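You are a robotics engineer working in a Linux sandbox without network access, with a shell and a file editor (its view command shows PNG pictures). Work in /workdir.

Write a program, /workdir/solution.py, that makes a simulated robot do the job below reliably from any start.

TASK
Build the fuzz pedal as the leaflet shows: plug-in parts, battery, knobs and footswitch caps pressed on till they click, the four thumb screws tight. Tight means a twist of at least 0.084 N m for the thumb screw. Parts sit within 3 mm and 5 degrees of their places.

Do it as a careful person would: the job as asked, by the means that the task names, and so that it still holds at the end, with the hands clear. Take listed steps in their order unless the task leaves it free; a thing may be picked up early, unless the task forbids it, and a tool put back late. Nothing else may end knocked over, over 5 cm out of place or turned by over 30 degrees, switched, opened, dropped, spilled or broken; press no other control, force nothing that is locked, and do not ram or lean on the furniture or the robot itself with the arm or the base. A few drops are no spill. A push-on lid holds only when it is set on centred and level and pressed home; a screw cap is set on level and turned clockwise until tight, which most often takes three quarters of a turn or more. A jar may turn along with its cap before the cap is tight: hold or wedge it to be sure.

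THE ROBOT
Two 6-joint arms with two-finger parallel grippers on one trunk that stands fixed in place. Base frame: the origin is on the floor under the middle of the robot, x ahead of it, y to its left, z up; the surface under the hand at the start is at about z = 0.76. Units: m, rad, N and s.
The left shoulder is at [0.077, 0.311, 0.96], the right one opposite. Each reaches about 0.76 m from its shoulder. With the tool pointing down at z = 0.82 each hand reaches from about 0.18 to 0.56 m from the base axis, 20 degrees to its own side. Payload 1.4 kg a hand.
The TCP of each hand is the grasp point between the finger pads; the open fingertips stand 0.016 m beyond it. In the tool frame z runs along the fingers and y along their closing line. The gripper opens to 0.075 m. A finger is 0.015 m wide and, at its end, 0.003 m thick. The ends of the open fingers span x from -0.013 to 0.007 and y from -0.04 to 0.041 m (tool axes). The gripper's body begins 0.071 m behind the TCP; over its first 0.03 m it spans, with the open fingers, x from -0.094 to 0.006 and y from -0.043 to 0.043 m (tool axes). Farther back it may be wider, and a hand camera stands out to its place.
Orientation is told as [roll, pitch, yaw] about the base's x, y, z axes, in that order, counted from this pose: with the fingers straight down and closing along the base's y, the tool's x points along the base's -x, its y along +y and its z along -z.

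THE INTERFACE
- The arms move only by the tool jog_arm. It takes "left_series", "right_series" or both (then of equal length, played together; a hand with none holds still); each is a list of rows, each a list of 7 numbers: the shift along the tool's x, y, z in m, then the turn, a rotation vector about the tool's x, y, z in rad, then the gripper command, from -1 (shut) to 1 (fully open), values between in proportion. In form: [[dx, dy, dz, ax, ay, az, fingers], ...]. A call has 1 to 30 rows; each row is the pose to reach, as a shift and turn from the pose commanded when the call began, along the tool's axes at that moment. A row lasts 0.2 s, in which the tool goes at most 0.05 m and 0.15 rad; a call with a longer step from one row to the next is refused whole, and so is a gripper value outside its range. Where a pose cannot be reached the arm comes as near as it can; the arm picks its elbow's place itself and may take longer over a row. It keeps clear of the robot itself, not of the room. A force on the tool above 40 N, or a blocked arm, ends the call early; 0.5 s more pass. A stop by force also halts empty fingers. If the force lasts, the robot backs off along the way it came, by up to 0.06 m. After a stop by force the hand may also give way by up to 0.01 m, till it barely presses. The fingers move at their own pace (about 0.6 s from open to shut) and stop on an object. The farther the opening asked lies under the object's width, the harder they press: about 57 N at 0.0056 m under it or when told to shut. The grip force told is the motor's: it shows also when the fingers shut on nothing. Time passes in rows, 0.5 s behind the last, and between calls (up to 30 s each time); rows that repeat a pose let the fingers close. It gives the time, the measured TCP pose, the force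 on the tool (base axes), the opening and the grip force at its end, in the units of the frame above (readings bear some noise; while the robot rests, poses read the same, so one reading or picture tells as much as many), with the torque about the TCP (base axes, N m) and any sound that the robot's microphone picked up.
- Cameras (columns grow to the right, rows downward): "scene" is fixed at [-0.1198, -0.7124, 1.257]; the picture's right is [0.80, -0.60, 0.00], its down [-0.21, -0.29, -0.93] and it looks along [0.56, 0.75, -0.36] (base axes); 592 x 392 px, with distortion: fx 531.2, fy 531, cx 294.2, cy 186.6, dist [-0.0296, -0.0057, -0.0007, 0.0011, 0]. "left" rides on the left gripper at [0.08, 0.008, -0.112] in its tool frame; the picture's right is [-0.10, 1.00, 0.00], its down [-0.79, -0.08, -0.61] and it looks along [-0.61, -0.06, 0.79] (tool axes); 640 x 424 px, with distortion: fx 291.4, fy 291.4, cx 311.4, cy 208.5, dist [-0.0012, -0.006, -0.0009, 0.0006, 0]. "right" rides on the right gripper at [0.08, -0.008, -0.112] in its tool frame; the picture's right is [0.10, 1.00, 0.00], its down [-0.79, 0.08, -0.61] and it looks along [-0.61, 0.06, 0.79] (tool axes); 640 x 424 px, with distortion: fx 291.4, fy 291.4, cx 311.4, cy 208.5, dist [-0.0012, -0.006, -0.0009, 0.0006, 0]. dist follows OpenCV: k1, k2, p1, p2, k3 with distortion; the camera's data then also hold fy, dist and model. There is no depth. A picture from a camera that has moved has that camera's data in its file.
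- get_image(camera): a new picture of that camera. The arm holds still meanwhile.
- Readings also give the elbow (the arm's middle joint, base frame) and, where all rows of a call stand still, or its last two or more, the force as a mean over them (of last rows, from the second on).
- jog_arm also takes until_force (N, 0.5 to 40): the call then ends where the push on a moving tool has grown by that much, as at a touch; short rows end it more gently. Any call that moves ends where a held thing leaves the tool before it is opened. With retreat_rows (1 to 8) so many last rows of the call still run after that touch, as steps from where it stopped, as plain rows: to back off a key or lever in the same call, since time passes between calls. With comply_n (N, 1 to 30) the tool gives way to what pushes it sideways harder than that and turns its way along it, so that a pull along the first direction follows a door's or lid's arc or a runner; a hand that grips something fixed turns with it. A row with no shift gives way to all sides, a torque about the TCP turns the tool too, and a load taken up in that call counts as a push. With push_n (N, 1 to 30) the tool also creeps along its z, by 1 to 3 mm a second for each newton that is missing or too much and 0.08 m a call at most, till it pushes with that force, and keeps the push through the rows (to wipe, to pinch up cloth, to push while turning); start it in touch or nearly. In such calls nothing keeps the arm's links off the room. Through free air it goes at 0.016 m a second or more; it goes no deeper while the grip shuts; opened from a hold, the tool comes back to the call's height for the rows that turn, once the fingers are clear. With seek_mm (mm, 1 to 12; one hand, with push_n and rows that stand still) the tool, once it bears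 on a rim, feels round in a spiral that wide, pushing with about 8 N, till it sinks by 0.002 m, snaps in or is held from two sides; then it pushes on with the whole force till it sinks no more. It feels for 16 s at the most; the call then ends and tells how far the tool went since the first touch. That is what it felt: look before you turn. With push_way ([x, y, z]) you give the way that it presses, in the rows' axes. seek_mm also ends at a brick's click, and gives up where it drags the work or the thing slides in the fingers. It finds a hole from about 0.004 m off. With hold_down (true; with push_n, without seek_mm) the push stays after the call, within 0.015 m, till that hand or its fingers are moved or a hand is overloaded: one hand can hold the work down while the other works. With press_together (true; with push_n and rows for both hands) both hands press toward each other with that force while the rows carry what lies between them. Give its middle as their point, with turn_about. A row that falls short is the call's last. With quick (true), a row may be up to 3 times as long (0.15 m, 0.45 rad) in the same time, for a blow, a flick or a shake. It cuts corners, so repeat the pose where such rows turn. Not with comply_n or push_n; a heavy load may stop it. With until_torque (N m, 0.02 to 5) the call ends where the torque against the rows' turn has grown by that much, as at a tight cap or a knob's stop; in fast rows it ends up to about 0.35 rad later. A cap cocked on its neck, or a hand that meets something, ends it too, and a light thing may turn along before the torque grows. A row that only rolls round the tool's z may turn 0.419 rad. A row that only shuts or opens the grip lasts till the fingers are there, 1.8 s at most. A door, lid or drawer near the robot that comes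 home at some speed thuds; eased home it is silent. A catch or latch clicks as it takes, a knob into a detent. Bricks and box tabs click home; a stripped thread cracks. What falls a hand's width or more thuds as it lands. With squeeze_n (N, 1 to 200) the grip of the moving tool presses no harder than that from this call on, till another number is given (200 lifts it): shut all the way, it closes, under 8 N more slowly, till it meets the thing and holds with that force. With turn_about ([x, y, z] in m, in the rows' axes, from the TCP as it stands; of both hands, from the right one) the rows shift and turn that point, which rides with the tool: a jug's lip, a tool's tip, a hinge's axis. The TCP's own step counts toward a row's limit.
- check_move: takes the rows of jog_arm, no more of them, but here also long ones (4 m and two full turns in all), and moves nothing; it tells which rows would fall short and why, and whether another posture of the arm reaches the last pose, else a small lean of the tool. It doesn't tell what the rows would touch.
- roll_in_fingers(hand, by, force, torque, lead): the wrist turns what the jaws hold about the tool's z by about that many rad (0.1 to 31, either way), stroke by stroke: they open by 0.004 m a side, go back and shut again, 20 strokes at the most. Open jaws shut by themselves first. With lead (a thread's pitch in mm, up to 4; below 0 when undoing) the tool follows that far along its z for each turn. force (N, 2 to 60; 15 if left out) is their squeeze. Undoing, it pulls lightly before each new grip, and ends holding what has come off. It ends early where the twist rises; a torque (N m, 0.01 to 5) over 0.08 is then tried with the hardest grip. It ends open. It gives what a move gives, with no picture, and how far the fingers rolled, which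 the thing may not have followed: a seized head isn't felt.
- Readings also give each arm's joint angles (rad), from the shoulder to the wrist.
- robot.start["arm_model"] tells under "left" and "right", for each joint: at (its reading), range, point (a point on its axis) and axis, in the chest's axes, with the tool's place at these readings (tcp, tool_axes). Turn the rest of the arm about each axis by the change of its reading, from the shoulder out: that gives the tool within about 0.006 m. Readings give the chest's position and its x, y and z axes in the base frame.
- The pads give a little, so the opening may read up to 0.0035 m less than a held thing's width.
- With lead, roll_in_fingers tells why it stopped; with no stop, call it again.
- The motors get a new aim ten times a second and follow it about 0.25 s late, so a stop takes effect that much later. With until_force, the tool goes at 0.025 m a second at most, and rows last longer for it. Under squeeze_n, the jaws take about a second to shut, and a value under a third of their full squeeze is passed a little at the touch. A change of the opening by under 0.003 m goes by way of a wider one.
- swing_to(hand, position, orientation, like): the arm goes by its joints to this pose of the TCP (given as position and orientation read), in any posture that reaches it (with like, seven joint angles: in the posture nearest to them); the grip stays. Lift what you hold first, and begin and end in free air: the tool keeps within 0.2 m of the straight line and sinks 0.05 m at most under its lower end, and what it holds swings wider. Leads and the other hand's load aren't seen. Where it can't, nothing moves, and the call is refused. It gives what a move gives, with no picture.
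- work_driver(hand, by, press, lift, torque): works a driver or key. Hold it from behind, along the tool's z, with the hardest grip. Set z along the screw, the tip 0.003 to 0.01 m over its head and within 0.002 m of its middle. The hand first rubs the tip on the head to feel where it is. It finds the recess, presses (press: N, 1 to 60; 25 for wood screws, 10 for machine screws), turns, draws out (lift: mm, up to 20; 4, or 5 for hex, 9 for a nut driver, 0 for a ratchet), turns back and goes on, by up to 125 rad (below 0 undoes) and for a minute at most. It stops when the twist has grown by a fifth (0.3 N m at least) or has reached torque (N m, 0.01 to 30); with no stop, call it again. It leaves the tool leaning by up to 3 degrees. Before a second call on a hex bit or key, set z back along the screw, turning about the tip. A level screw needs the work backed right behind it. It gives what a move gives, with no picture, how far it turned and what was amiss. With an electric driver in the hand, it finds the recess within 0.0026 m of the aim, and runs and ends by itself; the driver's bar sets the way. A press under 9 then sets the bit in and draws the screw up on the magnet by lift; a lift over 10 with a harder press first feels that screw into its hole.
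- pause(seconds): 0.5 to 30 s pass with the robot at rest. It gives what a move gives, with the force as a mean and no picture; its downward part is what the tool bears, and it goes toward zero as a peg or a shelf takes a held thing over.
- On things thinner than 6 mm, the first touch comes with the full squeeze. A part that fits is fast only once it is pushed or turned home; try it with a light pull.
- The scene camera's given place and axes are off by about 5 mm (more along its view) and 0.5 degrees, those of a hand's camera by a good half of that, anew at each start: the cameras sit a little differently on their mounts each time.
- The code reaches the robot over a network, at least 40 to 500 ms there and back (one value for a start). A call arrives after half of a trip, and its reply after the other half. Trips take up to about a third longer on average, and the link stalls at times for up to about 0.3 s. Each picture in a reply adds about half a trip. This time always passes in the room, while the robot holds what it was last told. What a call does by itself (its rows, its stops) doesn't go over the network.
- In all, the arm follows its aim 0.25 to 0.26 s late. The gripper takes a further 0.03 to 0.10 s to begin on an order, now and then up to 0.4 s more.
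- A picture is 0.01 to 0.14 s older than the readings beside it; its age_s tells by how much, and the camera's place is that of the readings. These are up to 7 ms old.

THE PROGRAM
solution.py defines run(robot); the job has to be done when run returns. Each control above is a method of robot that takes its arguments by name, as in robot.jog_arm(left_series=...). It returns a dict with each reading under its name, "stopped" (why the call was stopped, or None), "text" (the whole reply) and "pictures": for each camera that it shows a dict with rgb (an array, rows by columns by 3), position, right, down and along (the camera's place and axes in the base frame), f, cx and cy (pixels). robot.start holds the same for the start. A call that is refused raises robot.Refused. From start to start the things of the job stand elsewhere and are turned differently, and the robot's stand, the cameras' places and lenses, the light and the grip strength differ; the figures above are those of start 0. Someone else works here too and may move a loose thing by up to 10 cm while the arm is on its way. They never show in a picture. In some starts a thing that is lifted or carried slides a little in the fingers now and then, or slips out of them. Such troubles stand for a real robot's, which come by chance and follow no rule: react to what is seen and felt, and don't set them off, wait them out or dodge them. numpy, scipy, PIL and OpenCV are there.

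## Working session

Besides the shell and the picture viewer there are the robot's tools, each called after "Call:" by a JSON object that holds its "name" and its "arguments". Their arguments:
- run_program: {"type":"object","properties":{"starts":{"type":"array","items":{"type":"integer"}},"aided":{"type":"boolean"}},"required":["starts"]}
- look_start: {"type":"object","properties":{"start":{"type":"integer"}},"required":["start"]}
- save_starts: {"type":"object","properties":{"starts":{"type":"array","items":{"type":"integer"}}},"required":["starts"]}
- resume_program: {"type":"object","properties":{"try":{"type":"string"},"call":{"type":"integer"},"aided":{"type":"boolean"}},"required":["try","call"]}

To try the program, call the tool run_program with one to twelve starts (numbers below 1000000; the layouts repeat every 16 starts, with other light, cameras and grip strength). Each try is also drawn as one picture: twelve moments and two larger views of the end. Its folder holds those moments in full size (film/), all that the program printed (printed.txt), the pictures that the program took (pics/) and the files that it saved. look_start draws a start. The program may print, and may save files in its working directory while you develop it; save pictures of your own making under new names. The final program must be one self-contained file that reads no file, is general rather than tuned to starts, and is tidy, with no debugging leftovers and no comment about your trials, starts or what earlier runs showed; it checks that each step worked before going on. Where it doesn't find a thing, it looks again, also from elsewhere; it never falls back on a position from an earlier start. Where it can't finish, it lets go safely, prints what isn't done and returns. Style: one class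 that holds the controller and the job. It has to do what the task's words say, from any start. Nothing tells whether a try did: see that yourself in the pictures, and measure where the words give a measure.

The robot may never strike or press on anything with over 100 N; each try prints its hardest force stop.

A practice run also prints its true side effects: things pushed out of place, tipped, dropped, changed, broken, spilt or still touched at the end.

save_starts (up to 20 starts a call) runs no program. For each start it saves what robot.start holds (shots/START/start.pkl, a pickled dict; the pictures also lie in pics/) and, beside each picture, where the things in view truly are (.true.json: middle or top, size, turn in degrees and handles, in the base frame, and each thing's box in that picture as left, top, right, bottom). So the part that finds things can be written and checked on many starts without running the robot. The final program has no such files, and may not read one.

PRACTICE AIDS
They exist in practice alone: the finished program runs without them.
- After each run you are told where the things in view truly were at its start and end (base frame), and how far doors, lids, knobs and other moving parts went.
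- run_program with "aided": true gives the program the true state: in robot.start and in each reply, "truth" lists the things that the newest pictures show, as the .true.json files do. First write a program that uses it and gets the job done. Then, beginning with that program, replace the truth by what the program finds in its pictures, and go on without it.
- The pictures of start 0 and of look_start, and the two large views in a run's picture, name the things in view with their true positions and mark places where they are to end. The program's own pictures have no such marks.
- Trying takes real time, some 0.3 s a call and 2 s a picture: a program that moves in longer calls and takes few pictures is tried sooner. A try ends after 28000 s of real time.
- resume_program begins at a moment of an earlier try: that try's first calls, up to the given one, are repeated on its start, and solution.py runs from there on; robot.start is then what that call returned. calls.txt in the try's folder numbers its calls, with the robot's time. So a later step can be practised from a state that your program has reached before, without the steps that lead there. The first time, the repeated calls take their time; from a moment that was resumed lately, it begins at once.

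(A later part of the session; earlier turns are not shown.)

```bash
cd /workdir && cat dev/smoke.py; cat dev/runner.py; sed -n '1,215p' src/d_belief.py
```

```text
"""runs the job's control flow on a kinematic fake robot with perception stubbed out"""
import sys,faulthandler; faulthandler.dump_traceback_later(280,exit=True)
from tr import *
import importlib
if len(sys.argv)>2: importlib.import_module(sys.argv[2])
P.screw=lambda *a:0
class Fake:
    class Refused(Exception): pass
    def __init__(s,b):
        s.b=b; s.n=0; s.r={'stopped':None,'text':'','clock':0}; s.cmd={h.side:h.command for h in b.hands}; s.w={h.side:h.width for h in b.hands}; s.expect=0; s.turns=0; s.fill()
    def fill(s):
        for h in s.b.hands:
            j=joints_for(h.arm,s.cmd[h.side]); j=np.clip(h.joints,j-h.lead[1],j-h.lead[0]); T=tool_pose(h.arm,j+np.sign(j-h.joints)*JOINT_PLAY); k=h.side
            s.r.update({k+'_position':T[:3,3],k+'_orientation':Rotation.from_matrix(T[:3,:3]@TOOL_DOWN).as_euler('xyz'),k+'_width':s.w[k],k+'_ft_force':[0,0,0],k+'_ft_torque':[0,0,0.2*(s.turns%8>4)],k+'_joint angles':[0]*7,k+'_gripper_force':0})
        s.n+=1; return dict(s.r)
    def jog_arm(s,**kw):
        for k in s.cmd:
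            rows=kw.get(k+'_series')
            if rows:
                R=np.array(rows); assert len(R)<=30
                d=np.diff(np.vstack([np.zeros(7),R]),axis=0); assert np.linalg.norm(d[:,:3],axis=1).max()<=0.05
                s.cmd[k]=s.cmd[k]@frame(R[-1,:3],turn(R[-1,3:6])); s.w[k]=(R[-1,6]+1)/2*WIDEST or s.expect-0.001
                s.turns+=kw.get('squeeze_n',200)<200
        return s.fill()
    def swing_to(s,**k): s.cmd[k['hand']]=getattr(s.b,k['hand']).read; return s.fill()
side=sys.argv[1]
b=thaw('/workdir/runs/029_start86/ck78.pkl' if side=='left' else '/workdir/runs/029_start83/ck425.pkl'); b.robot=F=Fake(b); b.left.upset=b.right.upset=False
class Fits(dict):
    def get(s,k,d=None): return Record(taken=True,support=1,count=1)
b.views[-1].fits=Fits()
for v in b.views: v.fits=Fits()
P.look=P.measure=P.read_pointer=lambda *a:True; prog.match=lambda *a:Record(support=1,merit=0)
def insp(b,h,t):
    if abs(t.pose[2,3]-0.758)<0.009 or t.pose[0,3]>0.47:
        fall=b.ground(apply(t.pose,[t.shape.middle]),t)[0]-apply(t.pose,t.shape.skin)[:,2].min(); b.put(t,b.table,nudged(t.pose,np.r_[0,0,fall-0.0008,0.04,0.03,0.05]),doubt(1,1,1,1)); b.level(t); say(b,'level',ps(t.pose))
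    return True
P.inspect=insp
P.find_pedal=P.survey=lambda *a:None
g0=P.grip
def grip(b,h,t,g): F.expect=g.width; g0(b,h,t,g)
P.grip=grip
p0=P.push
def push(b,h,p,f): b.clicked|=bool(np.linalg.norm(f[-1])>12); return p0(b,h,p,f*0)
P.push=push
steps=b.steps()
if side=='right':
    b.left.plate.fitted=True; b.inner[0].thing=b.left.plate; b.right.plate.fitted=False
b.inner[0].thing=b.left.plate; b.inner[0].place=b.inner[0].places[0]
steps=steps[3:10] if side=='left' else steps[10:]
for s in steps:
    if s[0].startswith('tighten'): F.expect=0.0126
    b.insist(*s[1:])
for h in b.hands: b.insist(b.park,h)
print(OUT)
"""dev harness: logs every call, saves overlays, checkpoints; solution.py = few lines that call main(robot, experiment)."""
import sys,os,pickle,time,traceback,shutil
os.environ.setdefault('OMP_NUM_THREADS','1'); os.environ.setdefault('OPENBLAS_NUM_THREADS','1')
sys.path.insert(0,'/workdir/dev')
from vis import *
cv2.setNumThreads(1)
class Logged:
    def __init__(s,robot,n0=0):
        s._r=robot; s.start=robot.start; s.Refused=robot.Refused; s.n=n0; s.f=open('calls.pkl','wb'); s.last=robot.start; s.truth={}
        pickle.dump(('start',{},pack(robot.start)),s.f); s.f.flush()
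    def __getattr__(s,name):
        fn=getattr(s._r,name)
        def call(**kw):
            try: r=fn(**kw)
            except s.Refused as e:
                pickle.dump((name,kw,str(e)),s.f); s.f.flush(); s.n+=1; raise
            s.n+=1; pickle.dump((name,kw,pack(r)),s.f); s.f.flush()
            if 'clock' in r: s.last=r
            if r.get('truth'): s.truth=r['truth']['things'] if isinstance(r['truth'],dict) else r['truth']
            return r
        return call
def pack(r):
    r=dict(r); r['pictures']={k:{**p,'rgb':cv2.imencode('.png',p['rgb'],[cv2.IMWRITE_PNG_COMPRESSION,1])[1]} for k,p in (r.get('pictures') or {}).items()}; return r
def unpack(r):
    if isinstance(r,str): return r
    r=dict(r); r['pictures']={k:{**p,'rgb':cv2.imdecode(p['rgb'],1)} for k,p in r['pictures'].items()}; return r
def read_calls(d):
    out=[]
    with open(d+'/calls.pkl','rb') as f:
        while True:
            try: out.append(pickle.load(f))
            except (EOFError,pickle.UnpicklingError): return out
class Done(BaseException): pass
class Replay:
    class Refused(Exception): pass
    def __init__(s,d):
        s.calls=read_calls(d); s.start=unpack(s.calls[0][2]); s.n=0; s.last=s.start
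    def __getattr__(s,name):
        def call(**kw):
            s.n+=1
            if s.n>=len(s.calls): raise Done('end of log')
            nm,k,r=s.calls[s.n]
            if nm!=name: raise Done(f'diverged at {s.n}: {name} instead of {nm}')
            if isinstance(r,str): raise s.Refused(r)
            r=unpack(r)
            if 'clock' in r: s.last=r
            return r
        return call
def extra_text(r):
    import re
    keep=[l for l in r['text'].split('\n') if not re.match(r'(clock|(left|right)_(position|orientation|ft_|width|gripper_f|joint|elbow)|chest|(left|right) joints allow|truth)',l)]
    return ' | '.join(keep)[:600]
def survey(b,h,hook=None):
    if not hasattr(b,'T'): b.T={n:b.add(n) for n in DECKS}
    T=b.T; s=1 if h is b.left else -1; n,n2=('board','parts tray') if s>0 else ('panel','panel tray')
    b.travel(h,frame((0.45,0.2*s,0.955),TOOL_DOWN)); b.look(h); first=b.views[-1]
    ok=b.find_outline(T[n],first,(0.58,0.2*s),(0.1,0.1),np.arange(0,360,7.5)*DEG)
    mid=T[n].pose[:3,3]-((0.055,0,0.012) if s>0 else (0.042,0,0.015))
    for (x,y),bear,dist in (((-0.03,0),0,0.22),((-0.05,0.045),-30,0.17),((0.04,0.045),-25,0.17),((0.05,0),0,0.18),((0.04,-0.045),35,0.17),((-0.05,-0.045),40,0.17),((-0.06,0),0,0.17)):
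        b.travel(h,b.viewpoint(h,mid+(x,y,0),bear*DEG,dist)); b.look(h)
    ok2=b.find_outline(T[n2],first,mid[:2],(0.05,0.05),np.arange(-12,13,3)*DEG)
    if hook: hook(b,h)
    b.travel(h,b.viewpoint(h,np.array([0.57,-0.02,0.77]),0,0.22)); b.look(h)
    if T['enclosure'].pose is None: ok3=b.find_outline(T['enclosure'],b.views[-1],(0.55,-0.02),(0.1,0.08),np.arange(-12,13,4)*DEG)
    else: ok3=b.measure(b.views[-1],T['enclosure']) or print('no lock')
    b.travel(h,b.viewpoint(h,T['enclosure'].pose[:3,3]+(0,0,0.01),40*s*DEG,0.18)); b.look(h)
    if not(ok and ok2 and ok3): print('SURVEY',h.side,ok,ok2,ok3)
def freeze(b,path,extra=None):
    """light snapshot: the pictures are taken from the run's calls.pkl again"""
    r=b.robot; b.robot=None; keep=[(v,v.rgb,v.fields,v.tints) for v in b.views]; shapes=b.shapes; own={k:b.__dict__.pop(k) for k in list(b.__dict__) if callable(b.__dict__[k])}
    for v in b.views:
        if hasattr(v,'n'): v.rgb=v.fields=None
        v.tints={}
    b.extra=extra; b.shapes=None
    try: pickle.dump(b,open(path,'wb'))
    finally:
        b.robot=r; b.shapes=shapes; b.extra=None; b.__dict__.update(own)
        for v,*k in keep: v.rgb,v.fields,v.tints=k
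_look=PedalBuilder.look
def look(b,*a):
    n=getattr(b.robot,'n',None); r=_look(b,*a)
    if n is not None: b.views[-1].n=n+1
    return r
PedalBuilder.look=look
CALLS={}
def checkpoint(b,label=''):
    if isinstance(b.robot,Logged): freeze(b,f'ck{b.robot.n}.pkl'); print('CK',b.robot.n,label)
def thaw(path,robot=None,d=None):
    b=pickle.load(open(path,'rb')); b.shapes=make_shapes(); d=d or os.path.dirname(path)
    for h in b.hands: h.searches=getattr(h,'searches',0)
    for t in b.things: t.shape=b.shapes[t.name]; t.tilt=getattr(t,'tilt',0.0); t.misses=getattr(t,'misses',0)
    for v in b.views:
        if v.rgb is None and os.path.exists(d+'/calls.pkl'):
            if d not in CALLS: CALLS.clear(); CALLS[d]=read_calls(d)
            w=make_view(unpack(CALLS[d][v.n][2])['pictures'][v.hand.side]); v.rgb,v.fields=w.rgb,w.fields
    b.robot=robot; return b
def resume(robot,run,n):
    import glob
    return thaw(glob.glob(f'/workdir/runs/{run}*/ck{n}.pkl')[0],Logged(robot,n))
def rerun(exp,run,n0,run0,spy=None):
    """replays a resumed run with the same code"""
    import glob
    r=Replay(glob.glob(f'/workdir/runs/{run}*')[0]); b=thaw(glob.glob(f'/workdir/runs/{run0}*/ck{n0}.pkl')[0],r)
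    if spy: spy(b)
    try: exp(b)
    except Done as e: print(e)
    return b
_note=PedalBuilder.note
def note(b,r):
    _note(b,r)
    for h in b.hands: h.force=np.array(r[h.side+'_ft_force'])
PedalBuilder.note=note
_look2=PedalBuilder.look
def look2(b,h,*a):
    r=_look2(b,h,*a); b.views[-1].hand=h; return r
PedalBuilder.look=look2


class Setback(Exception):
    """A step did not work out."""


class PedalBuilder:
    """Keeps one estimate of the arms' errors and of every thing's pose, and does the job with it."""

    def __init__(self, robot):
        self.robot = robot
        self.shapes = make_shapes()
        self.estimate, self.covariance = np.zeros(0), np.zeros((0, 0))
        self.things, self.views, self.hands = [], [], []
        self.left, self.right = self.add_hand("left"), self.add_hand("right")
        self.table = self.add("table")
        self.put(self.table, None, frame((0.45, 0, TABLE_HEIGHT)), doubt(0.01, 3, 0.08, 0.01))
        self.clicked = False
        self.pedal = self.add("enclosure")
        for hand in self.hands:
            hand.plate, hand.tray, *hand.parts = [self.add(name) for name in KIT[hand.side]]
        self.note(robot.start)

    # ------------------------------------------------------------ the estimate
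    # A thing's pose is kept relative to its parent: the table, another thing or a hand.

    def new_slot(self, size):
        self.estimate = np.r_[self.estimate, np.zeros(size)]
        self.covariance = np.pad(self.covariance, (0, size))
        return slice(len(self.estimate) - size, len(self.estimate))

    def add(self, name):
        thing = Record(name=name, shape=self.shapes[name], slot=self.new_slot(6), parent=None, pose=None,
                       tilt=0.0, misses=0, fitted=False)
        self.things.append(thing)
        return thing

    def add_hand(self, side):
        """A hand's share of the estimate: its joints' offsets, their slack and their sag under load."""
        start = self.robot.start
        arm, tool = make_arm(start, side), self.read_pose(start, side)
        hand = Record(name="hand", side=side, arm=arm, slot=self.new_slot(18), parent=None, command=tool,
                      joints=joints_for(arm, tool), trail=joints_for(arm, tool), opening=WIDEST,
                      lead=np.outer([-1, 1], JOINT_FRICTION + JOINT_PLAY),
                      mount=inverse(tool) @ make_view(start["pictures"][side]).read, held=None, adrift=False, upset=False,
                      bound=None, camera=self.add("camera"), searches=0)
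        self.hands.append(hand)
        self.forget_errors(hand)
        return hand

    def forget_errors(self, hand):
        """Starts the estimate of the arm's and its camera's errors afresh."""
        self.estimate[hand.slot] = np.r_[np.zeros(12), JOINT_SAG]
        self.covariance[hand.slot] = self.covariance[:, hand.slot] = 0
        self.covariance[hand.slot, hand.slot] = np.diag(np.square([*JOINT_OFFSET, *JOINT_SLACK, *JOINT_SAG_DOUBT]))
        self.refresh()
        self.put(hand.camera, hand, hand.pose @ hand.mount, doubt(3, 3, 0.22, 0.22))

    @staticmethod
    def read_pose(reply, side):
        return frame(reply[side + "_position"], Rotation.from_euler("xyz", reply[side + "_orientation"]).as_matrix() @ TOOL_DOWN)

    def note(self, reply):
        self.clicked |= "snap" in str(reply.get("heard"))
        for hand in self.hands:
            hand.width, hand.twist = reply[hand.side + "_width"], reply[hand.side + "_ft_torque"][2]
            hand.motors = [float(angle) for angle in reply[hand.side + "_joint angles"]]
            hand.shape = gripper_shape(round(hand.width / MM * 5) / 5)
            self.note_pose(hand, self.read_pose(reply, hand.side))

    def note_pose(self, hand, read):
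        """Takes a new reading of the tool; what was known of the slack fades as the joints move."""
        hand.read = read
        joints = np.clip(hand.trail, *joints_for(hand.arm, read) + np.outer([-1, 1], JOINT_PLAY))
        moved = np.abs(joints - hand.joints)
        kept = np.exp(-moved / 0.15)
        offsets, slack = hand.slot.start + np.arange(12).reshape(2, 6)
        self.estimate[slack] *= kept
        self.covariance[slack] *= kept[:, None]
        self.covariance[:, slack] *= kept
        self.covariance[slack, slack] += (1 - kept ** 2) * JOINT_SLACK ** 2
        self.covariance[offsets, offsets] += moved * 0.0004 ** 2
        hand.joints = hand.trail = joints
        self.refresh()

    def joint_errors(self, hand, true):
        """How the hand's share of the estimate adds up to its joints' errors in this posture."""
        return np.hstack([np.eye(6), np.eye(6), np.diag(gravity_loads(hand.arm, true))])

    def refresh(self):
        for hand in self.hands:
            share = self.estimate[hand.slot]
            hand.errors = self.joint_errors(hand, hand.joints + share[:6])
            hand.true = hand.joints + hand.errors @ share
            hand.pose = tool_pose(hand.arm, hand.true)

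        def refresh_children(parent):
            for thing in self.things + self.views:
                if thing.parent is parent and thing.pose is not None:
                    thing.local = nudged(frame(thing.pivot), self.estimate[thing.slot]) @ shifted(thing.anchor, -thing.pivot)
                    thing.pose = thing.local if parent is None else parent.pose @ thing.local
                    refresh_children(thing)

        for root in (None, *self.hands):
            refresh_children(root)

    def dependence(self, thing, point):
        """How a frame that rides on the thing at this point depends on the estimate."""
        rows = np.zeros((6, len(self.estimate)))
        while thing is not None:
            if thing.name == "hand":
                rows[:, thing.slot] = arm_jacobian(thing.arm, thing.true, point) @ thing.errors
            else:
                base = np.eye(4) if thing.parent is None else thing.parent.pose
                rows[:, thing.slot] = carried(point - apply(base, thing.pivot), base[:3, :3])
            thing = thing.parent
        return rows

    def relation(self, thing, other):
        return self.dependence(thing, thing.pose[:3, 3]) - self.dependence(other, thing.pose[:3, 3])

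    def put(self, thing, parent, pose, covariance, pivot=(0, 0, 0)):
        """Sets a thing's pose afresh, known that well about the pivot and along its parent's axes."""
        self.estimate[thing.slot] = self.covariance[thing.slot] = self.covariance[:, thing.slot] = 0
        self.covariance[thing.slot, thing.slot] = covariance
        thing.parent, thing.pose = parent, pose
        thing.anchor = pose if parent is None else inverse(parent.pose) @ pose
        thing.pivot = apply(thing.anchor, pivot)
        self.refresh()

    def attach(self, thing, parent, like=None):
        """Lets a thing ride on a new parent from where it is, or from where `like` is."""
        like = like or thing
        rows = carried(axes=np.eye(3) if parent is None else parent.pose[:3, :3]).T @ self.relation(like, parent)
        cross = rows @ self.covariance
        own = cross @ rows.T
        self.put(thing, parent, like.pose, own)
        cross[:, thing.slot] = own
        self.covariance[thing.slot], self.covariance[:, thing.slot] = cross, cross.T

    def loosen(self, thing, covariance):
        lever = carried(thing.pivot - thing.local[:3, 3])
        self.covariance[thing.slot, thing.slot] += lever @ covariance @ lever.T

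    def absorb(self, thing, other, relative, information, pull=np.zeros(6)):
        """Takes in that the thing has this pose relative to the other, known that well along the other's axes."""
        before = self.estimate.copy()
        for attempt in range(4):
            rows = carried(axes=other.pose[:3, :3]).T @ self.relation(thing, other)
            miss = step_between(inverse(other.pose) @ thing.pose, relative)
            cross = self.covariance @ rows.T
            gain = cross @ np.linalg.inv(np.eye(6) + information @ rows @ cross)
            after = before + gain @ (information @ (miss + rows @ (self.estimate - before)) + pull)
            change, self.estimate = np.abs(after - self.estimate).max(), after
            self.refresh()
            if change < 0.01:
                break
        self.covariance -= gain @ information @ cross.T
        self.covariance = (self.covariance + self.covariance.T) / 2
        for hand in self.hands:
            offsets = hand.slot.start + np.arange(6)
            self.covariance[offsets, offsets] += np.square(0.05 * (self.estimate - before)[offsets]).sum()
        for each in self.things + self.views:
            if each.pose is not None:
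                each.anchor, self.estimate[each.slot] = each.local, 0

    # ------------------------------------------------------------ seeing

    def known(self, *names):
        return [thing for thing in self.things if thing.pose is not None and thing.name in names]

    def others(self, *left_out):
        return [thing for thing in self.things if thing.pose is not None and thing.name not in ("table", "camera")
                and not any(thing is each for each in left_out)]

    def blockers(self, view, thing, point):
        """What may hide the thing, if it is near this point; the gripper stands as it did in the view."""
        found = [] if thing.name == "hand" else [(view.gripper, view.pose @ view.tool, 0.7 * MM)]
        sight = view.pose[:3, 3] - point
        for other in self.others(thing):
            away = apply(other.pose, other.shape.middle) - point
            near = np.linalg.norm(away - sight * np.clip(away @ sight / (sight @ sight), 0, 1))
            if near < other.shape.reach + thing.shape.reach and (view is self.views[-1] or other.parent.name != "hand"):
                found.append((other.shape, other.pose, 0.0))
        return found

    def look(self, hand, *things):
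        """Takes a picture and fits the fingers, the large things and the named ones to it."""
        view = make_view(self.robot.get_image(camera=hand.side)["pictures"][hand.side])
        view.slot = self.views.pop(0).slot if len(self.views) >= VIEWS_KEPT else self.new_slot(6)
        view.gripper, view.tints, view.fits = hand.shape, {}, {}
        self.attach(view, None, like=hand.camera)
        self.views.append(view)
        if hand.held is None and hand.width > 10 * MM:
            self.measure(view, hand)
        view.tool = inverse(view.pose) @ hand.pose
        for thing in self.known(*LANDMARKS):
            if thing.parent.name != "hand" and not any(thing is each for each in things):
                if np.linalg.norm(thing.pose[:3, 3] - view.pose[:3, 3]) < 0.36 and self.spread(thing, view) < 8 * MM:
                    self.measure(view, thing)
        return all([self.measure(view, thing) for thing in things])

    def spread(self, thing, other):
        """How poorly the thing's place is known relative to the other."""
        rows = self.relation(thing, other)[:3]
        return np.sqrt(np.trace(rows @ self.covariance @ rows.T) / 2)

    def fit(self, views, thing, pose, covariance):
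        """Fits the thing to the views; a poorly known panel is also placed and judged by its colour, which its shadow lacks."""
        sights = [(view, self.blockers(view, thing, pose[:3, 3])) for view in views]
        fits = [match(sights, thing.shape, pose, covariance)]
        if thing.name == "panel" and np.trace(covariance[:3, :3]) > (4 * MM) ** 2:
            stencils, prior = [(stencil(view, "purple"), blockers) for view, blockers in sights], np.linalg.inv(covariance)
            rough = match(stencils, thing.shape, pose, covariance).pose
            fits.append(match(sights, thing.shape, rough, np.linalg.inv(prior + np.linalg.inv(doubt(1.2, 2, 1, 0.7)))))
```

Call:
{"name": "save_starts", "arguments": {"starts": [97,99,101]}}

```text
shots/97: start.pkl, pics/000_scene.true.json, pics/000_right.true.json, pics/000_left.true.json
shots/99: start.pkl, pics/000_scene.true.json, pics/000_right.true.json, pics/000_left.true.json
shots/101: start.pkl, pics/000_scene.true.json, pics/000_right.true.json, pics/000_left.true.json
```

```bash
cd /workdir && cat > dev/pr.py <<'E'
"""pseudo replay of an untraced run: perfect arm, recorded pictures"""
import sys,json,glob
from x14 import *
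s=int(sys.argv[1]); d=f'/workdir/runs/030_start{s}'; last=int(sys.argv[2])
files=sorted(glob.glob(d+'/pics/*.json'),key=lambda f:int(os.path.basename(f).split('_')[0])); files=[f for f in files if '/000_' not in f]
class Fake:
    class Refused(Exception): pass
    def __init__(z): z.start=pickle.load(open(f'/workdir/shots/{s}/start.pkl','rb')); z.n=0; z.k=0
    def bind(s,b):
        s.b=b; s.r={'stopped':None,'text':'','clock':0}; s.cmd={h.side:h.command for h in b.hands}; s.w={h.side:h.width for h in b.hands}; s.expect=0; s.fill()
    def set(s,k,T): s.r.update({k+'_position':T[:3,3],k+'_orientation':Rotation.from_matrix(T[:3,:3]@TOOL_DOWN).as_euler('xyz'),k+'_width':s.w[k],k+'_ft_force':[0,0,0],k+'_ft_torque':[0,0,0],k+'_joint angles':[0]*7,k+'_gripper_force':0})
    def fill(s):
        for h in s.b.hands:
            j=joints_for(h.arm,s.cmd[h.side]); j=np.clip(h.joints,j-h.lead[1],j-h.lead[0]); s.set(h.side,tool_pose(h.arm,j+np.sign(j-h.joints)*JOINT_PLAY))
        return dict(s.r)
    def jog_arm(s,**kw):
        for k in s.cmd:
            rows=kw.get(k+'_series')
            if rows: R=np.array(rows); s.cmd[k]=s.cmd[k]@frame(R[-1,:3],turn(R[-1,3:6])); s.w[k]=(R[-1,6]+1)/2*WIDEST or s.expect-0.001
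        return s.fill()
    def swing_to(s,**k): s.cmd[k['hand']]=getattr(s.b,k['hand']).read; return s.fill()
    def get_image(s,camera):
        f=files[s.k]; s.k+=1; s.n=int(os.path.basename(f).split('_')[0])
        if s.n>last: raise Done
        p={**s.start['pictures'][camera],**json.load(open(f))}; p['rgb']=cv2.imread(f[:-4]+'png')[...,::-1].copy()
        h=getattr(s.b,camera); T=make_view(p).read@inverse(h.mount); jump=step_between(h.read,T)
        if np.linalg.norm(jump[:3])>0.012: say(s.b,'JUMP',v3(jump[:3]*1000))
        s.set(camera,T); way=np.sign(joints_for(h.arm,h.read)-h.joints); h.trail=joints_for(h.arm,T)-way*JOINT_PLAY; s.b.note(s.r)
        return {'pictures':{camera:p}}
F=Fake(); b=PedalBuilder(F); F.bind(b)
g0=P.grip
def grip(b,h,t,g):
    F.expect=g.width
    if s==97 and 205<F.n<215: F.expect=0.002
    g0(b,h,t,g)
P.grip=grip
p0=P.push
NOCLICK={97:(251,271),101:(177,192,216,237,260),99:()}[s]
def push(b,h,p,f): b.clicked|=bool(np.linalg.norm(f[-1])>12 and F.n not in NOCLICK); return p0(b,h,p,f*0)
P.push=push
import tr,x14
def snap(b,tag,things,scale=2.5,pad=40):
    try: cv2.imwrite(f'/workdir/v/pr{s}_{N(b):04d}{tag}.jpg',overlay(b,b.views[-1],things,scale=scale,box='auto',pad=pad))
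    except Exception as e: print('snap',e)
tr.snap=x14.snap=snap
wrapm('plan',None,lambda b,h,t,*a:(setattr(b,'planned',(t,a)),freeze(b,f'/workdir/v/pr{s}_pl{N(b)}.pkl')))
wrapm('lift',lambda b,r,n,h,*a:say(b,'  mount',v3(step_between(h.mount,h.camera.local)[:3]*1000)))
try: b.build()
except Done: pass
E
cd dev; (timeout 900 python3 pr.py 97 300 > ../v/pr97.txt 2>&1; timeout 900 python3 pr.py 101 290 > ../v/pr101.txt 2>&1) & 
cd /workdir/dev; (timeout 1200 python3 pr.py 99 430 > ../v/pr99.txt 2>&1) &
cd /workdir; python3 - <<'E'
import glob,re
for f in sorted(glob.glob('runs/02[5-9]*/log.txt')):
    cur=None;out=[];k=-1
    for l in open(f):
        if '=====' in l: k+=1; cur=[k,l.split()[4] if 'install' in l else None,0]; out.append(cur)
        if ' aim ' in l: cur[2]+=1
    print(f.split('/')[1],[(k,n,c) for k,n,c in out if n in('capacitor','chip','relay','transistor','battery','knob','cap') and c>2])
E
sleep 20; cat v/pr97.txt v/pr99.txt
```

```text
025_start32 []
025_start35 [(6, 'relay', 4), (9, 'battery', 13)]
025_start37 []
025_start38 []
025_start39 []
025_start41 [(9, 'battery', 5)]
025_start42 [(5, 'chip', 3), (23, 'knob', 3)]
025_start43 []
025_start44 [(5, 'chip', 3)]
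025_start45 [(4, 'capacitor', 7), (5, 'chip', 3), (21, 'knob', 3)]
025_start46 []
025_start47 [(8, 'transistor', 5), (9, 'battery', 3), (22, 'knob', 3)]
026_start48 [(24, 'cap', 4)]
026_start49 [(5, 'chip', 3)]
026_start50 [(4, 'capacitor', 3)]
026_start51 []
026_start52 [(7, 'transistor', 3)]
026_start55 []
026_start56 []
026_start57 []
026_start58 []
026_start60 [(5, 'chip', 3)]
026_start61 []
026_start62 [(9, 'battery', 3)]
027_start66 []
027_start67 []
027_start69 []
027_start72 []
027_start75 []
027_start76 []
027_start77 []
027_start78 []
029_start80 [(5, 'chip', 3), (23, 'knob', 3)]
029_start82 [(5, 'chip', 3)]
029_start83 []
029_start85 [(6, 'relay', 3), (7, 'transistor', 3), (8, 'transistor', 3)]
029_start86 []
029_start88 []
029_start89 []
029_start90 [(5, 'chip', 3)]
029_start91 [(5, 'chip', 4)]
029_start93 [(8, 'transistor', 3)]
029_start94 [(5, 'chip', 4), (9, 'battery', 5)]
029_start95 []
   0 ===== survey left  cpu 0
   2 outline board True [621.95 187.14 792.56] yaw 1.5 tilt 0.0
  20 outline parts tray True [564.75 185.14 785.41] yaw 0.2 tilt 0.0
  20 cand battery 92 s0.72 c0.57 [540.1 224.4 785.4] t1 [92, 91, 91]
  20 props battery 92 v0.53 [536.9 211.0] t1
  20 cand relay 27 s0.58 c0.62 [629.7 106.0 785.1] t2 [27, 27, 27]
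  20 props relay 27 v0.69 [636.9 103.0] t2 | 27 v0.71 [626.9 105.0] t2
  20 cand capacitor 38 s0.55 c0.63 [469.5 224.2 807.6] t176 [37, 37, 19]
  20 props capacitor 38 v0.40 [470.9 223.0] t176 | 19 v0.63 [586.9 103.0] t172
  20 cand capacitor 19 s0.45 c0.70 [581.9 104.2 808.6] t172 [19, 17, 17]
  20 props capacitor 19 v0.63 [586.9 103.0] t172
  20 cand chip 42 s0.60 c0.73 [491.2 185.0 786.7] t0 [42, 40, 40]
  20 props chip 42 v0.75 [492.9 185.0] t0
  20 cand transistor 28 s0.57 c0.56 [477.9 268.2 786.0] t3 [27, 20, 19]
  20 props transistor 28 v0.81 [476.9 267.0] t3 | 20 v0.86 [524.9 173.0] t1 | 2 v0.61 [668.9 245.0] t90 | 2 v0.62 [650.9 203.0] t0
   0 ===== survey left  cpu 0
   2 outline board True [621.6  185.76 791.94] yaw 2.3 tilt 0.0
  20 outline parts tray True [563.11 182.93 786.09] yaw -0.3 tilt 0.0
  20 cand battery 80 s0.65 c0.59 [538.9 222.5 786.0] t1 [80, 79, 78]
  20 props battery 80 v0.53 [535.3 210.7] t1
  20 cand relay 33 s0.61 c0.62 [592.6 104.5 786.0] t2 [33, 32, 32]
  20 props relay 33 v0.75 [591.3 104.7] t2
  20 cand capacitor 43 s0.37 c0.71 [472.3 108.7 792.2] t93 [30, 30, 30]
  20 props capacitor 43 v0.79 [457.3 104.7] t93 | 30 v0.62 [567.3 154.7] t173
  20 cand capacitor 30 s0.45 c0.74 [563.5 155.8 808.7] t173 [25, 25, 14]
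  20 props capacitor 30 v0.62 [567.3 154.7] t173
  20 cand chip 9 s0.56 c0.61 [626.4 265.7 785.2] t0 [9, 9, 8]
  20 props chip 9 v0.55 [621.3 264.7] t0
  20 cand transistor 18 s0.52 c0.40 [473.3 185.4 785.9] t2 [18, 14, 6]
  20 props transistor 18 v0.74 [473.3 184.7] t2 | 14 v0.87 [541.3 170.7] t3 | 2 v0.71 [667.3 94.7] t0 | 2 v0.57 [649.3 198.7] t0
  20 cand transistor 14 s0.41 c0.41 [538.5 171.3 786.7] t3 [6, 6, 6]
  20 props transistor 14 v0.87 [541.3 170.7] t3 | 2 v0.71 [667.3 94.7] t0 | 2 v0.57 [649.3 198.7] t0 | 3 v0.47 [649.3 162.7] t0
  20 ===== fetch_pedal left  cpu 20
```

```bash
cd /workdir; for a in "029_start80 5" "029_start91 5" "029_start94 5" "026_start50 4"; do echo "#### $a"; python3 dev/steps.py runs/$a full | grep -E 'plan|aim|lined|down|push|snap|sits' | tail -32 | cut -c1-110; done
```

```text
#### 029_start80 5
 161 plan chip REST [295.   268.37 762.07] yaw 18.0 tilt 70.0 contact [-1.3 0.0 10.3] w 19.7 lean 23 20 room 9
 195 plan chip direct contact [-1.1 0.0 10.4] w 19.7 lean 29 38 room 9
 209  aim True board s0.56 n358 u4.7  [-1.1 -0.3 17.6][0.1 -0.1 -0.2]
 214  lined 5 [0.2 0.2 9.8][-0.1 -0.3 0.9]
 215  aim True board s0.51 n358 u2.2  [0.4 -0.1 10.2][-0.1 -0.4 0.8]
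 217  lined 2 [0.2 -0.2 6.6][0.4 0.1 -0.7]
 218   down [0.5 -0.9 4.5][-0.1 -0.2 -0.7] [-0.4 -0.3 5.5]
 219   push 7 [-0.6 -0.3 3.8][0.0 0.1 -0.9] [0.2 0.5 6.2]
 220   push 10 [-1.7 0.6 1.9][0.3 0.4 -0.9] [0.6 -0.2 6.8]
 221   push 13 [-1.7 0.6 2.0][0.3 0.4 -0.9] [1.1 -1.4 6.3]
 223   push 16 [-1.4 0.2 2.0][0.0 0.2 -0.8] [1.5 -3.2 6.4]
 225   push 1 [-0.5 0.0 2.8][0.1 0.0 -0.7] [-1.0 1.7 -0.2]
 227  aim True board s0.56 n329 u13.6  [0.3 0.1 3.1][0.3 -1.1 -0.8]
 228   down [0.0 0.1 1.6][0.4 -0.3 -0.4] [-2.0 1.7 1.1]
 229   down [1.3 -0.9 1.7][0.1 -0.7 -0.3] [0.2 0.9 4.9]
 230   push 7 [0.7 -0.8 1.2][0.2 -0.6 -0.5] [0.9 -0.2 5.8]
 231   push 10 [-0.1 -0.3 0.7][0.3 -0.4 -0.5] [0.7 -0.2 6.9]
 232   push 13 [-0.1 -0.2 0.7][0.3 -0.4 -0.5] [1.4 -0.7 7.4]
 234   push 16 [-0.5 -0.1 0.1][0.2 -0.4 -0.1] [0.7 1.6 6.2]
 236   push 20 [-0.2 -0.8 0.7][0.0 -0.5 -0.2] [2.9 -3.1 5.3]
 238   push 24 [-1.7 0.5 -1.2][0.1 -0.3 -0.1] [3.7 -2.6 4.6]
 240   push 1 [-0.2 0.3 -0.8][-0.1 -0.5 0.1] [-2.1 1.6 1.0]
#### 029_start91 5
 180 plan chip direct contact [1.0 0.0 10.4] w 19.7 lean 38 37 room 9
 190  aim True board s0.59 n363 u1.9  [-0.8 -0.8 15.3][0.1 -0.1 0.0]
 192  lined 2 [0.0 -0.1 8.7][0.1 0.0 0.7]
 193  aim True board s0.56 n334 u2.0  [0.1 0.0 8.8][0.2 0.0 0.7]
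 196  lined 3 [0.0 -0.4 8.0][-0.0 0.0 0.8]
 197   down [1.2 -1.4 4.7][-0.1 -0.3 0.1] [-1.0 0.2 3.6]
 198   push 7 [0.0 -1.5 3.7][-0.1 -0.0 -0.1] [0.9 -1.0 3.6]
 199   push 10 [-0.9 -1.5 2.4][-0.2 0.2 -0.2] [-0.3 0.8 7.6]
 200   push 13 [-1.8 -1.5 1.8][-0.2 0.4 -0.3] [0.8 -1.3 10.5]
 201   push 16 [-3.3 -1.4 0.7][-0.2 0.8 -0.4] [-0.6 1.1 14.0]
 203   push 1 [0.2 -1.7 3.6][-0.3 -0.1 -0.1] [-1.2 0.5 2.7]
 204   down [0.4 -1.9 7.2][-0.4 -0.2 -0.1] [0.6 0.4 -1.6]
 205  aim True board s0.42 n350 u3.8  [0.8 -1.6 7.3][-0.4 -0.3 -0.0]
 207  lined 2 [0.0 -0.4 7.0][0.5 -0.0 -1.4]
 208   down [1.1 -2.2 4.3][-0.4 -0.2 -0.1] [-0.8 1.7 3.4]
 209   push 7 [-0.2 -2.3 3.3][-0.5 0.1 -0.2] [-0.8 1.2 4.8]
 210   push 10 [-1.5 -2.1 2.3][-0.5 0.5 -0.3] [-1.5 1.6 8.2]
 211   push 13 [-2.5 -1.6 1.2][-0.5 0.7 -0.2] [-1.0 -0.3 11.8]
 212   push 16 [-3.1 -1.6 0.8][-0.5 0.9 -0.3] [0.2 -0.5 13.5]
 214   push 1 [0.7 -2.3 4.2][-0.6 -0.1 0.1] [0.3 1.2 0.2]
 215   down [0.8 -2.4 8.4][-0.5 -0.1 0.1] [-0.4 -0.7 -1.5]
 216  aim True board s0.57 n355 u4.0  [1.0 -2.5 8.6][-0.5 -0.1 0.0]
 218  lined 2 [0.8 0.2 6.9][0.1 0.1 -0.0]
 219   down [1.5 -0.7 4.5][-0.2 -0.1 -0.1] [-0.1 0.7 4.1]
 220   push 7 [-0.2 -0.6 3.2][-0.2 0.3 -0.2] [0.8 1.3 4.9]
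 221   push 10 [-1.5 -0.1 0.8][-0.1 0.6 -0.3] [-0.3 0.3 6.5]
 222   !! None heard: snap
 222   push 13 [-2.7 0.7 -2.5][0.0 0.9 -0.2] [2.3 -0.7 10.7]
 223   push 1 [-0.4 0.3 -0.8][-0.0 0.4 -0.0] [-0.3 0.4 1.2]
#### 029_start94 5
 191 plan chip direct contact [0.0 1.0 10.3] w 10.7 lean 37 38 room 9
 204  aim True board s0.59 n374 u1.5  [-1.7 -0.2 15.2][0.4 0.3 -0.1]
 207  lined 3 [-0.0 0.3 8.9][0.5 0.6 1.2]
 208  aim True board s0.59 n352 u1.5  [0.6 1.1 9.6][0.5 0.6 1.4]
 212  lined 4 [0.1 -0.2 7.0][0.2 -0.1 -0.9]
 213   down [2.0 -2.7 5.2][-0.6 -0.2 0.2] [0.6 0.5 3.4]
 214   push 7 [1.8 -1.4 4.4][-0.3 -0.2 0.3] [-0.2 -0.7 6.3]
 215   push 10 [1.6 -0.4 3.9][0.0 -0.2 0.4] [1.9 -1.3 8.6]
 216   push 13 [0.8 0.8 3.1][0.3 -0.0 0.4] [-0.5 -0.7 12.5]
 217   push 16 [0.3 1.9 2.3][0.6 0.1 0.4] [-0.2 0.7 15.1]
 218   push 1 [1.0 -2.3 4.6][-0.5 0.1 0.1] [-1.0 0.1 2.1]
 219   down [0.6 -2.7 9.6][-0.7 0.1 0.1] [0.3 -0.2 -1.6]
 220  aim True board s0.60 n356 u1.8  [0.4 -2.9 10.0][-0.7 0.1 0.1]
 225  lined 5 [0.1 -0.5 6.8][0.1 0.4 0.7]
 226   down [1.2 -2.8 5.7][-0.7 -0.4 -0.2] [-0.3 -0.1 3.3]
 227   push 7 [1.2 -1.3 4.8][-0.4 -0.5 -0.2] [0.0 -0.2 5.6]
 228   push 10 [1.5 -0.2 4.2][-0.1 -0.6 -0.1] [0.5 -1.0 9.2]
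 229   push 13 [0.9 0.9 3.5][0.2 -0.5 0.0] [1.0 -0.8 11.8]
 230   push 16 [-0.0 1.9 2.8][0.4 -0.3 -0.0] [-0.7 -0.2 15.2]
 231   push 1 [1.1 -1.9 4.7][-0.5 -0.4 -0.2] [0.8 -0.4 2.1]
 232   down [-0.3 -1.9 8.4][-0.6 0.0 -0.3] [-0.5 -0.1 -1.5]
 233  aim True board s0.59 n348 u2.2  [-0.5 -1.9 8.5][-0.6 0.0 -0.3]
 236  lined 3 [0.4 -0.2 7.3][-0.0 -0.2 -0.2]
 237   down [0.8 -0.9 5.5][-0.2 -0.1 -0.2] [-1.0 0.1 5.0]
 238   push 7 [0.5 0.7 4.2][0.1 -0.2 -0.1] [0.5 -0.9 5.3]
 239   push 10 [0.7 2.3 2.0][0.6 -0.3 0.1] [0.7 -1.2 8.1]
 240   !! None heard: snap
 240   push 13 [0.0 4.7 -0.8][1.2 -0.2 0.1] [0.3 0.0 11.0]
 241   push 1 [-0.1 1.8 0.4][0.4 -0.2 -0.2] [-0.1 0.4 1.2]
#### 026_start50 4
 128 plan capacitor direct contact [0.0 0.0 14.5] w 10.6 lean 32 33 room 9
 145  aim True board s0.61 n428 u4.1  [0.1 -0.8 15.6][-0.1 -0.1 0.3]
 148  lined 3 [-0.3 -0.0 9.4][-0.0 0.0 0.9]
 149  aim True board s0.63 n413 u3.9  [0.0 0.2 9.8][0.0 -0.1 0.8]
 152  lined 3 [0.3 -0.1 6.8][0.2 -0.2 -0.1]
 153   down [2.5 -3.0 5.3][-0.4 -0.6 -0.2] [-1.0 -0.6 3.7]
 154   push 7 [1.4 -3.1 4.7][-0.5 -0.4 -0.4] [0.0 0.4 6.1]
 155   push 10 [0.5 -3.0 4.0][-0.5 -0.2 -0.6] [0.6 -0.3 9.2]
 156   push 13 [-0.4 -1.9 3.6][-0.2 -0.0 -0.6] [0.6 -0.1 11.1]
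 157   push 16 [-1.4 -1.0 3.2][-0.0 0.2 -0.7] [-0.2 1.3 14.8]
 158   push 1 [1.6 -3.3 4.9][-0.6 -0.5 -0.6] [0.5 0.4 1.6]
 159   down [3.2 -4.8 10.0][-1.0 -1.0 -0.6] [-0.4 -0.1 -2.5]
 160  aim True board s0.63 n424 u2.8  [4.4 -4.3 10.0][-1.1 -1.1 -0.6]
 164  lined 4 [-0.2 0.1 7.2][0.6 0.4 -1.3]
 165   down [2.1 0.2 4.7][0.2 -0.3 0.0] [-1.0 0.4 3.3]
 166   push 7 [1.3 0.3 3.6][0.2 -0.2 -0.2] [0.0 0.0 5.4]
 167   push 10 [0.4 0.8 2.3][0.3 0.0 -0.3] [1.4 -0.7 7.6]
 168   !! None heard: snap
 168   push 13 [-1.3 2.1 -0.8][0.6 0.4 -0.3] [2.0 -0.8 10.0]
 169   push 1 [0.6 0.8 -0.1][0.3 -0.0 -0.2] [-0.4 0.7 0.0]
```

```bash
cd /workdir; sleep 30; tail -n +16 v/pr97.txt | grep -vE ' push | down | lined ' | cut -c1-170 | tail -50
```

```text
  83  aim True enclosure s0.61 n271 u3.4 board s0.63 n464 u0.8 [-2.3 -0.1 15.7][0.3 0.6 -0.4]
  92  aim True enclosure s0.57 n258 u5.9 board s0.63 n464 u0.7 [-0.3 -0.6 11.7][0.5 -0.2 -0.1]
  92 ENTERED board
 107 sits True [-0.1 0.1 -0.3][0.3 -0.9 0.7] board s0.58 n462 u10.7 ; board s0.53 n369 u4.3
 107 ===== install left capacitor cpu 24
 116 cand capacitor 22 s0.49 c0.58 [467.0 224.6 784.6] t1 [21, 11, 10]
 116   neighbour battery [-2.8 1.3 0.0] [-0.2 1.4 -0.1]
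 116 plan capacitor direct contact [0.0 0.0 14.2] w 10.6 lean 7 8 room 9
 120   soft 9.6 0 [0.0 0.0 0.0]
 120 gripped 9.6 pre: capacitor s0.68 n38 u1.1 calls 4
 133 lifted 9.6 capacitor unseen [-2.2 -0.0 25.0]
 133   mount [-2.4 1.2 -3.7]
 136  aim True board s0.60 n432 u4.9  [-1.3 2.1 17.1][0.4 0.9 13.7]
 140  aim True board s0.59 n433 u2.7  [0.2 -0.5 8.4][0.5 1.2 11.6]
 140 ENTERED capacitor
 140 ===== install left capacitor cpu 29
 161 cand capacitor 23 s0.54 c0.51 [583.0 105.9 786.2] t3 [23, 15, 12]
 161   neighbour relay [-1.8 1.4 1.8] [0.7 0.6 -1.0]
 161 plan capacitor direct contact [0.0 0.0 13.9] w 10.6 lean 25 28 room 9
 165   soft 9.6 0 [0.0 0.0 0.0]
 165 gripped 9.6 pre: capacitor s0.48 n46 u1.9 calls 4
 178 lifted 9.6 capacitor unseen [5.6 0.0 23.7]
 178   mount [-2.4 1.1 -3.8]
 180  aim True board s0.68 n439 u5.7  [-3.2 1.3 14.8][-0.1 3.8 14.0]
 188  aim True board s0.68 n420 u3.0  [-0.1 0.1 9.5][0.1 3.2 11.9]
 188 ENTERED capacitor
 188 ===== install left chip cpu 32
 208 cand chip 22 s0.62 c0.49 [489.1 184.6 786.4] t2 [22, 22, 21]
 208 plan chip direct contact [-0.2 0.0 10.4] w 19.7 lean 2 0 room 9
 211   soft 1.0 0 [0.0 0.0 0.0]
Setback: the fingers did not close on the chip.
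 211 RECOVER None 1.0
 222 JUMP [-18.4 -16.9 23.0]
 228 sits True [-0.8 0.1 0.4][0.7 -0.3 -0.1] board s0.61 n324 u2.8 ; board s0.63 n418 u3.5
 235 cand chip 18 s0.56 c0.47 [489.7 185.3 785.9] t3 [18, 17, 15]
 235 plan chip direct contact [0.0 0.0 10.4] w 10.7 lean 0 0 room 9
 239   soft 9.7 0 [0.0 0.0 0.0]
 239 gripped 9.7 pre: chip s0.85 n33 u1.4 calls 4
 246 lifted 9.7 chip unseen [0.3 -0.0 24.4]
 246   mount [-2.5 1.0 -3.7]
 248  aim True board s0.65 n330 u3.0  [1.1 -1.9 18.4][0.3 0.1 89.6]
 251  aim True board s0.65 n312 u2.2  [2.6 0.7 9.4][-0.1 -0.1 89.8]
 271 JUMP [17.2 -2.3 3.9]
 271  aim True board s0.62 n346 u3.3  [14.3 -0.4 3.4][4.3 3.0 88.9]
 271 ENTERED chip
 288 JUMP [76.5 63.7 29.1]
 291 JUMP [1.0 -26.0 -6.6]
 293 JUMP [2.6 47.3 -7.6]
 297 JUMP [28.0 14.2 5.3]
 297 sits False [-0.8 0.7 -4.8][0.2 -1.9 -0.3] chip s0.49 n25 u1.7 ; chip s0.58 n30 u1.7
```

```bash
cd /workdir; sleep 10; grep -vE ' push | down | lined ' v/pr101.txt | cut -c1-170 | tail -32; echo; grep -vE ' push | down | lined ' v/pr99.txt | cut -c1-190 | tail -32; sed -n 205,245p runs/030_start97/calls.txt | awk '{printf "%s:%s%s ", $1,$2, ($4=="get_image"?"I":"")}'
```

```text
 105   neighbour battery [-2.0 1.1 -0.6] [-0.6 1.7 -0.3]
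 105 plan capacitor direct contact [0.0 0.0 14.2] w 10.6 lean 7 8 room 9
 109   soft 9.6 0 [0.0 0.0 0.0]
 109 gripped 9.6 pre: capacitor s0.84 n38 u1.7 calls 4
 119 lifted 9.6 capacitor unseen [-2.0 -0.0 25.0]
 119   mount [-3.6 1.9 -1.9]
 123  aim True board s0.54 n438 u2.6  [-1.6 0.5 16.6][0.2 -0.3 0.2]
 130  aim True board s0.57 n430 u11.3  [-1.4 -0.8 6.8][0.5 0.2 -0.1]
 130 ENTERED capacitor
 130 ===== install left capacitor cpu 29
 155 cand capacitor 31 s0.56 c0.69 [616.2 271.3 786.6] t1 [30, 30, 26]
 155 plan capacitor direct contact [0.0 0.0 13.9] w 10.6 lean 25 26 room 9
 158   soft 9.6 0 [0.0 0.0 0.0]
 158 gripped 9.6 pre: capacitor s0.65 n41 u2.0 calls 3
 168 lifted 9.6 capacitor unseen [5.2 0.0 23.8]
 168   mount [-3.7 2.0 -1.9]
 170  aim True board s0.65 n451 u7.1  [6.4 1.0 22.7][-0.1 -1.6 15.0]
 177  aim True board s0.66 n421 u3.3  [5.6 0.1 13.0][1.2 -0.7 9.0]
 192 JUMP [10.2 -1.4 10.3]
 192  aim True board s0.67 n433 u3.5  [9.9 -0.8 12.3][-0.6 -1.6 14.4]
 216 JUMP [10.1 -1.2 9.2]
 216  aim True board s0.65 n431 u3.5  [9.7 0.1 10.8][-0.7 -1.9 14.2]
 237 JUMP [9.2 -1.3 8.7]
 237  aim True board s0.66 n431 u3.6  [9.7 0.6 10.5][-0.3 -1.8 14.7]
 260 JUMP [11.0 1.2 6.6]
 260  aim True board s0.64 n419 u3.8  [9.5 1.8 8.3][-0.7 -2.3 14.7]
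 283 JUMP [62.2 -14.0 3.7]
 283  aim True board s0.60 n379 u8.4  [50.1 -14.2 9.1][4.9 24.8 6.9]
 283 ENTERED capacitor
 283 ===== install left chip cpu 32
 285 JUMP [-134.6 -140.3 -13.4]
 287 JUMP [-109.6 -37.0 -2.9]

 382 cand capacitor -64 s0.15 c0.00 [378.2 199.5 754.6] t0 [-81]
 382 NOT THERE
 385 JUMP [211.7 -91.1 -49.6]
 387 JUMP [193.3 -5.0 3.3]
 389 JUMP [169.3 9.3 0.6]
 389 cand capacitor  []
 389 props capacitor 
 391 JUMP [-41.4 -112.2 -3.5]
 393 JUMP [-54.3 -58.4 -69.8]
 395 JUMP [-35.1 -3.6 -48.1]
 398 JUMP [-4.4 -21.3 -61.9]
 402 JUMP [-130.2 -185.1 -33.1]
 404 JUMP [-112.0 -203.3 -32.6]
 407 JUMP [-115.6 -237.9 -46.9]
 407 outline parts tray True [563.74 180.9  783.42] yaw 0.5 tilt 0.0
 407 cand capacitor  []
 407 props capacitor 
 409 JUMP [107.7 -68.8 -54.2]
 412 JUMP [154.0 -9.4 -40.9]
 414 JUMP [107.9 -18.4 -63.0]
 414 cand capacitor  []
 414 props capacitor 
 416 JUMP [111.6 -144.4 -54.5]
 418 JUMP [93.4 -95.5 -70.9]
 421 JUMP [95.5 -88.0 -61.6]
 421 cand capacitor  []
 421 props capacitor 
 426 JUMP [67.1 -188.4 -55.1]
 428 JUMP [123.6 -153.5 -53.2]
 430 JUMP [132.1 -144.1 -30.4]
 430 cand capacitor  []
 430 props capacitor 
205:425.3 206:426.6 207:428.4 208:429.3 209:431.8 210:431.9I 211:436.9 212:437.1I 213:438.9 214:439.1I 215:441.5 216:442.8 217:444.0 218:445.3 219:446.6 220:447.8 221:449.1 222:451.5 223:453.2 224:454.5 225:455.8 226:457.0 227:458.3 228:459.6 229:460.8 230:462.1 231:463.4 232:465.0 233:465.2I 234:467.6 235:469.3 236:470.5 237:471.8 238:473.1 239:474.3 240:475.6 241:476.9 242:478.2 243:479.5 244:480.9 245:482.1 
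```

```bash
cd /workdir; ls v/pr101_01[5-9]*.jpg; python3 - <<'E'
import cv2,numpy as np,glob
fs=['v/pr101_0119lift.jpg']+sorted(glob.glob('v/pr101_01[5-9]*.jpg'))
ims=[cv2.imread(f) for f in fs]; ims=[cv2.resize(i,None,fx=420/i.shape[0],fy=420/i.shape[0]) for i in ims]
a=np.hstack(ims[:3]); b=np.hstack(ims[3:6]); W=max(a.shape[1],b.shape[1])
cv2.imwrite('v/r5.png',np.vstack([np.pad(x,((0,0),(0,W-x.shape[1]),(0,0))) for x in (a,b)]))
E
grep -vE ' push | down | lined |JUMP' v/pr99.txt | cut -c1-150 | sed -n '28,70p'
```

```text
v/pr101_0155insp.jpg
v/pr101_0168lift.jpg
v/pr101_0170aim.jpg
v/pr101_0177aim.jpg
v/pr101_0192aim.jpg
  70   soft 10.4 0 [0.0 0.0 0.0]
  70 gripped 10.4 pre: board s0.60 n502 u3.9 calls 4
  80 lifted 10.4 board s0.59 n460 u1.3 [24.7 -0.2 3.8]
  80   mount [4.2 -0.8 -5.7]
  83  aim True enclosure s0.60 n299 u4.1 board s0.60 n459 u0.9 [-2.8 0.0 17.4][0.8 0.2 0.1]
  88  aim True enclosure s0.59 n293 u8.9 board s0.60 n459 u0.7 [1.1 0.4 12.0][0.2 -0.1 -0.2]
  88 ENTERED board
 113 sits True [0.3 -0.1 -0.8][0.2 -0.5 0.1] board s0.08 n474 u4.9 ; board s0.63 n468 u0.1
 113 ===== install left capacitor cpu 23
 121 cand capacitor 19 s0.41 c0.62 [476.4 108.0 787.7] t90 [19, 19, 18]
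 121 plan capacitor REST [517.32 199.68 787.69] yaw 144.0 tilt 90.0 contact [0.0 0.0 15.2] w 10.6 lean 0 0 room 9
 124   soft 9.6 0 [0.0 0.0 0.0]
 124 gripped 9.6 pre: capacitor s0.63 n34 u4.0 calls 3
 128 lifted 9.6 capacitor unseen [-17.5 -0.0 14.7]
 128   mount [4.1 -0.9 -5.8]
 149 cand capacitor  []
 149 NOT THERE
 170 cand capacitor  []
 170 props capacitor 
 210 outline parts tray True [565.58 184.73 783.33] yaw 1.0 tilt 0.0
 210 cand capacitor 18 s0.43 c0.47 [514.7 204.7 782.5] t0 [17, 8, -4]
 210 props capacitor 18 v0.31 [511.6 204.7] t0
 232 cand capacitor  []
 232 NOT THERE
 247 cand capacitor  []
 247 props capacitor 
 267 cand capacitor  []
 267 props capacitor 
 276 cand capacitor  []
 276 props capacitor 
 289 cand capacitor 18 s0.59 c0.56 [378.7 57.3 775.2] t1 [6, 6, 5]
 289 props capacitor 18 v0.34 [377.0 65.0] t1
 308 cand capacitor 11 s0.66 c0.38 [355.2 45.1 776.7] t87 [10, 10, 9]
 319 cand capacitor 11 s0.54 c0.45 [378.4 54.8 773.1] t0 [11, 11, 8]
 319 plan capacitor direct contact [0.0 0.0 14.2] w 10.6 lean 7 7 room 9
 325   soft 9.6 0 [0.0 0.0 0.0]
 325 gripped 9.6 pre: capacitor s0.49 n39 u4.3 calls 6
 339 lifted 9.6 capacitor unseen [-1.8 0.0 25.0]
 339   mount [4.3 -0.9 -5.8]
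 343  aim False board unseen  [104.3 189.6 11.8][40.8 -12.8 -142.8]
Setback: the pedal is not where it was.
 343 RECOVER capacitor 9.6
 360 sits True [-1.0 -0.4 0.2][1.0 -0.2 -0.5] board s0.65 n254 u4.1 ; board s0.47 n412 u1.9
```

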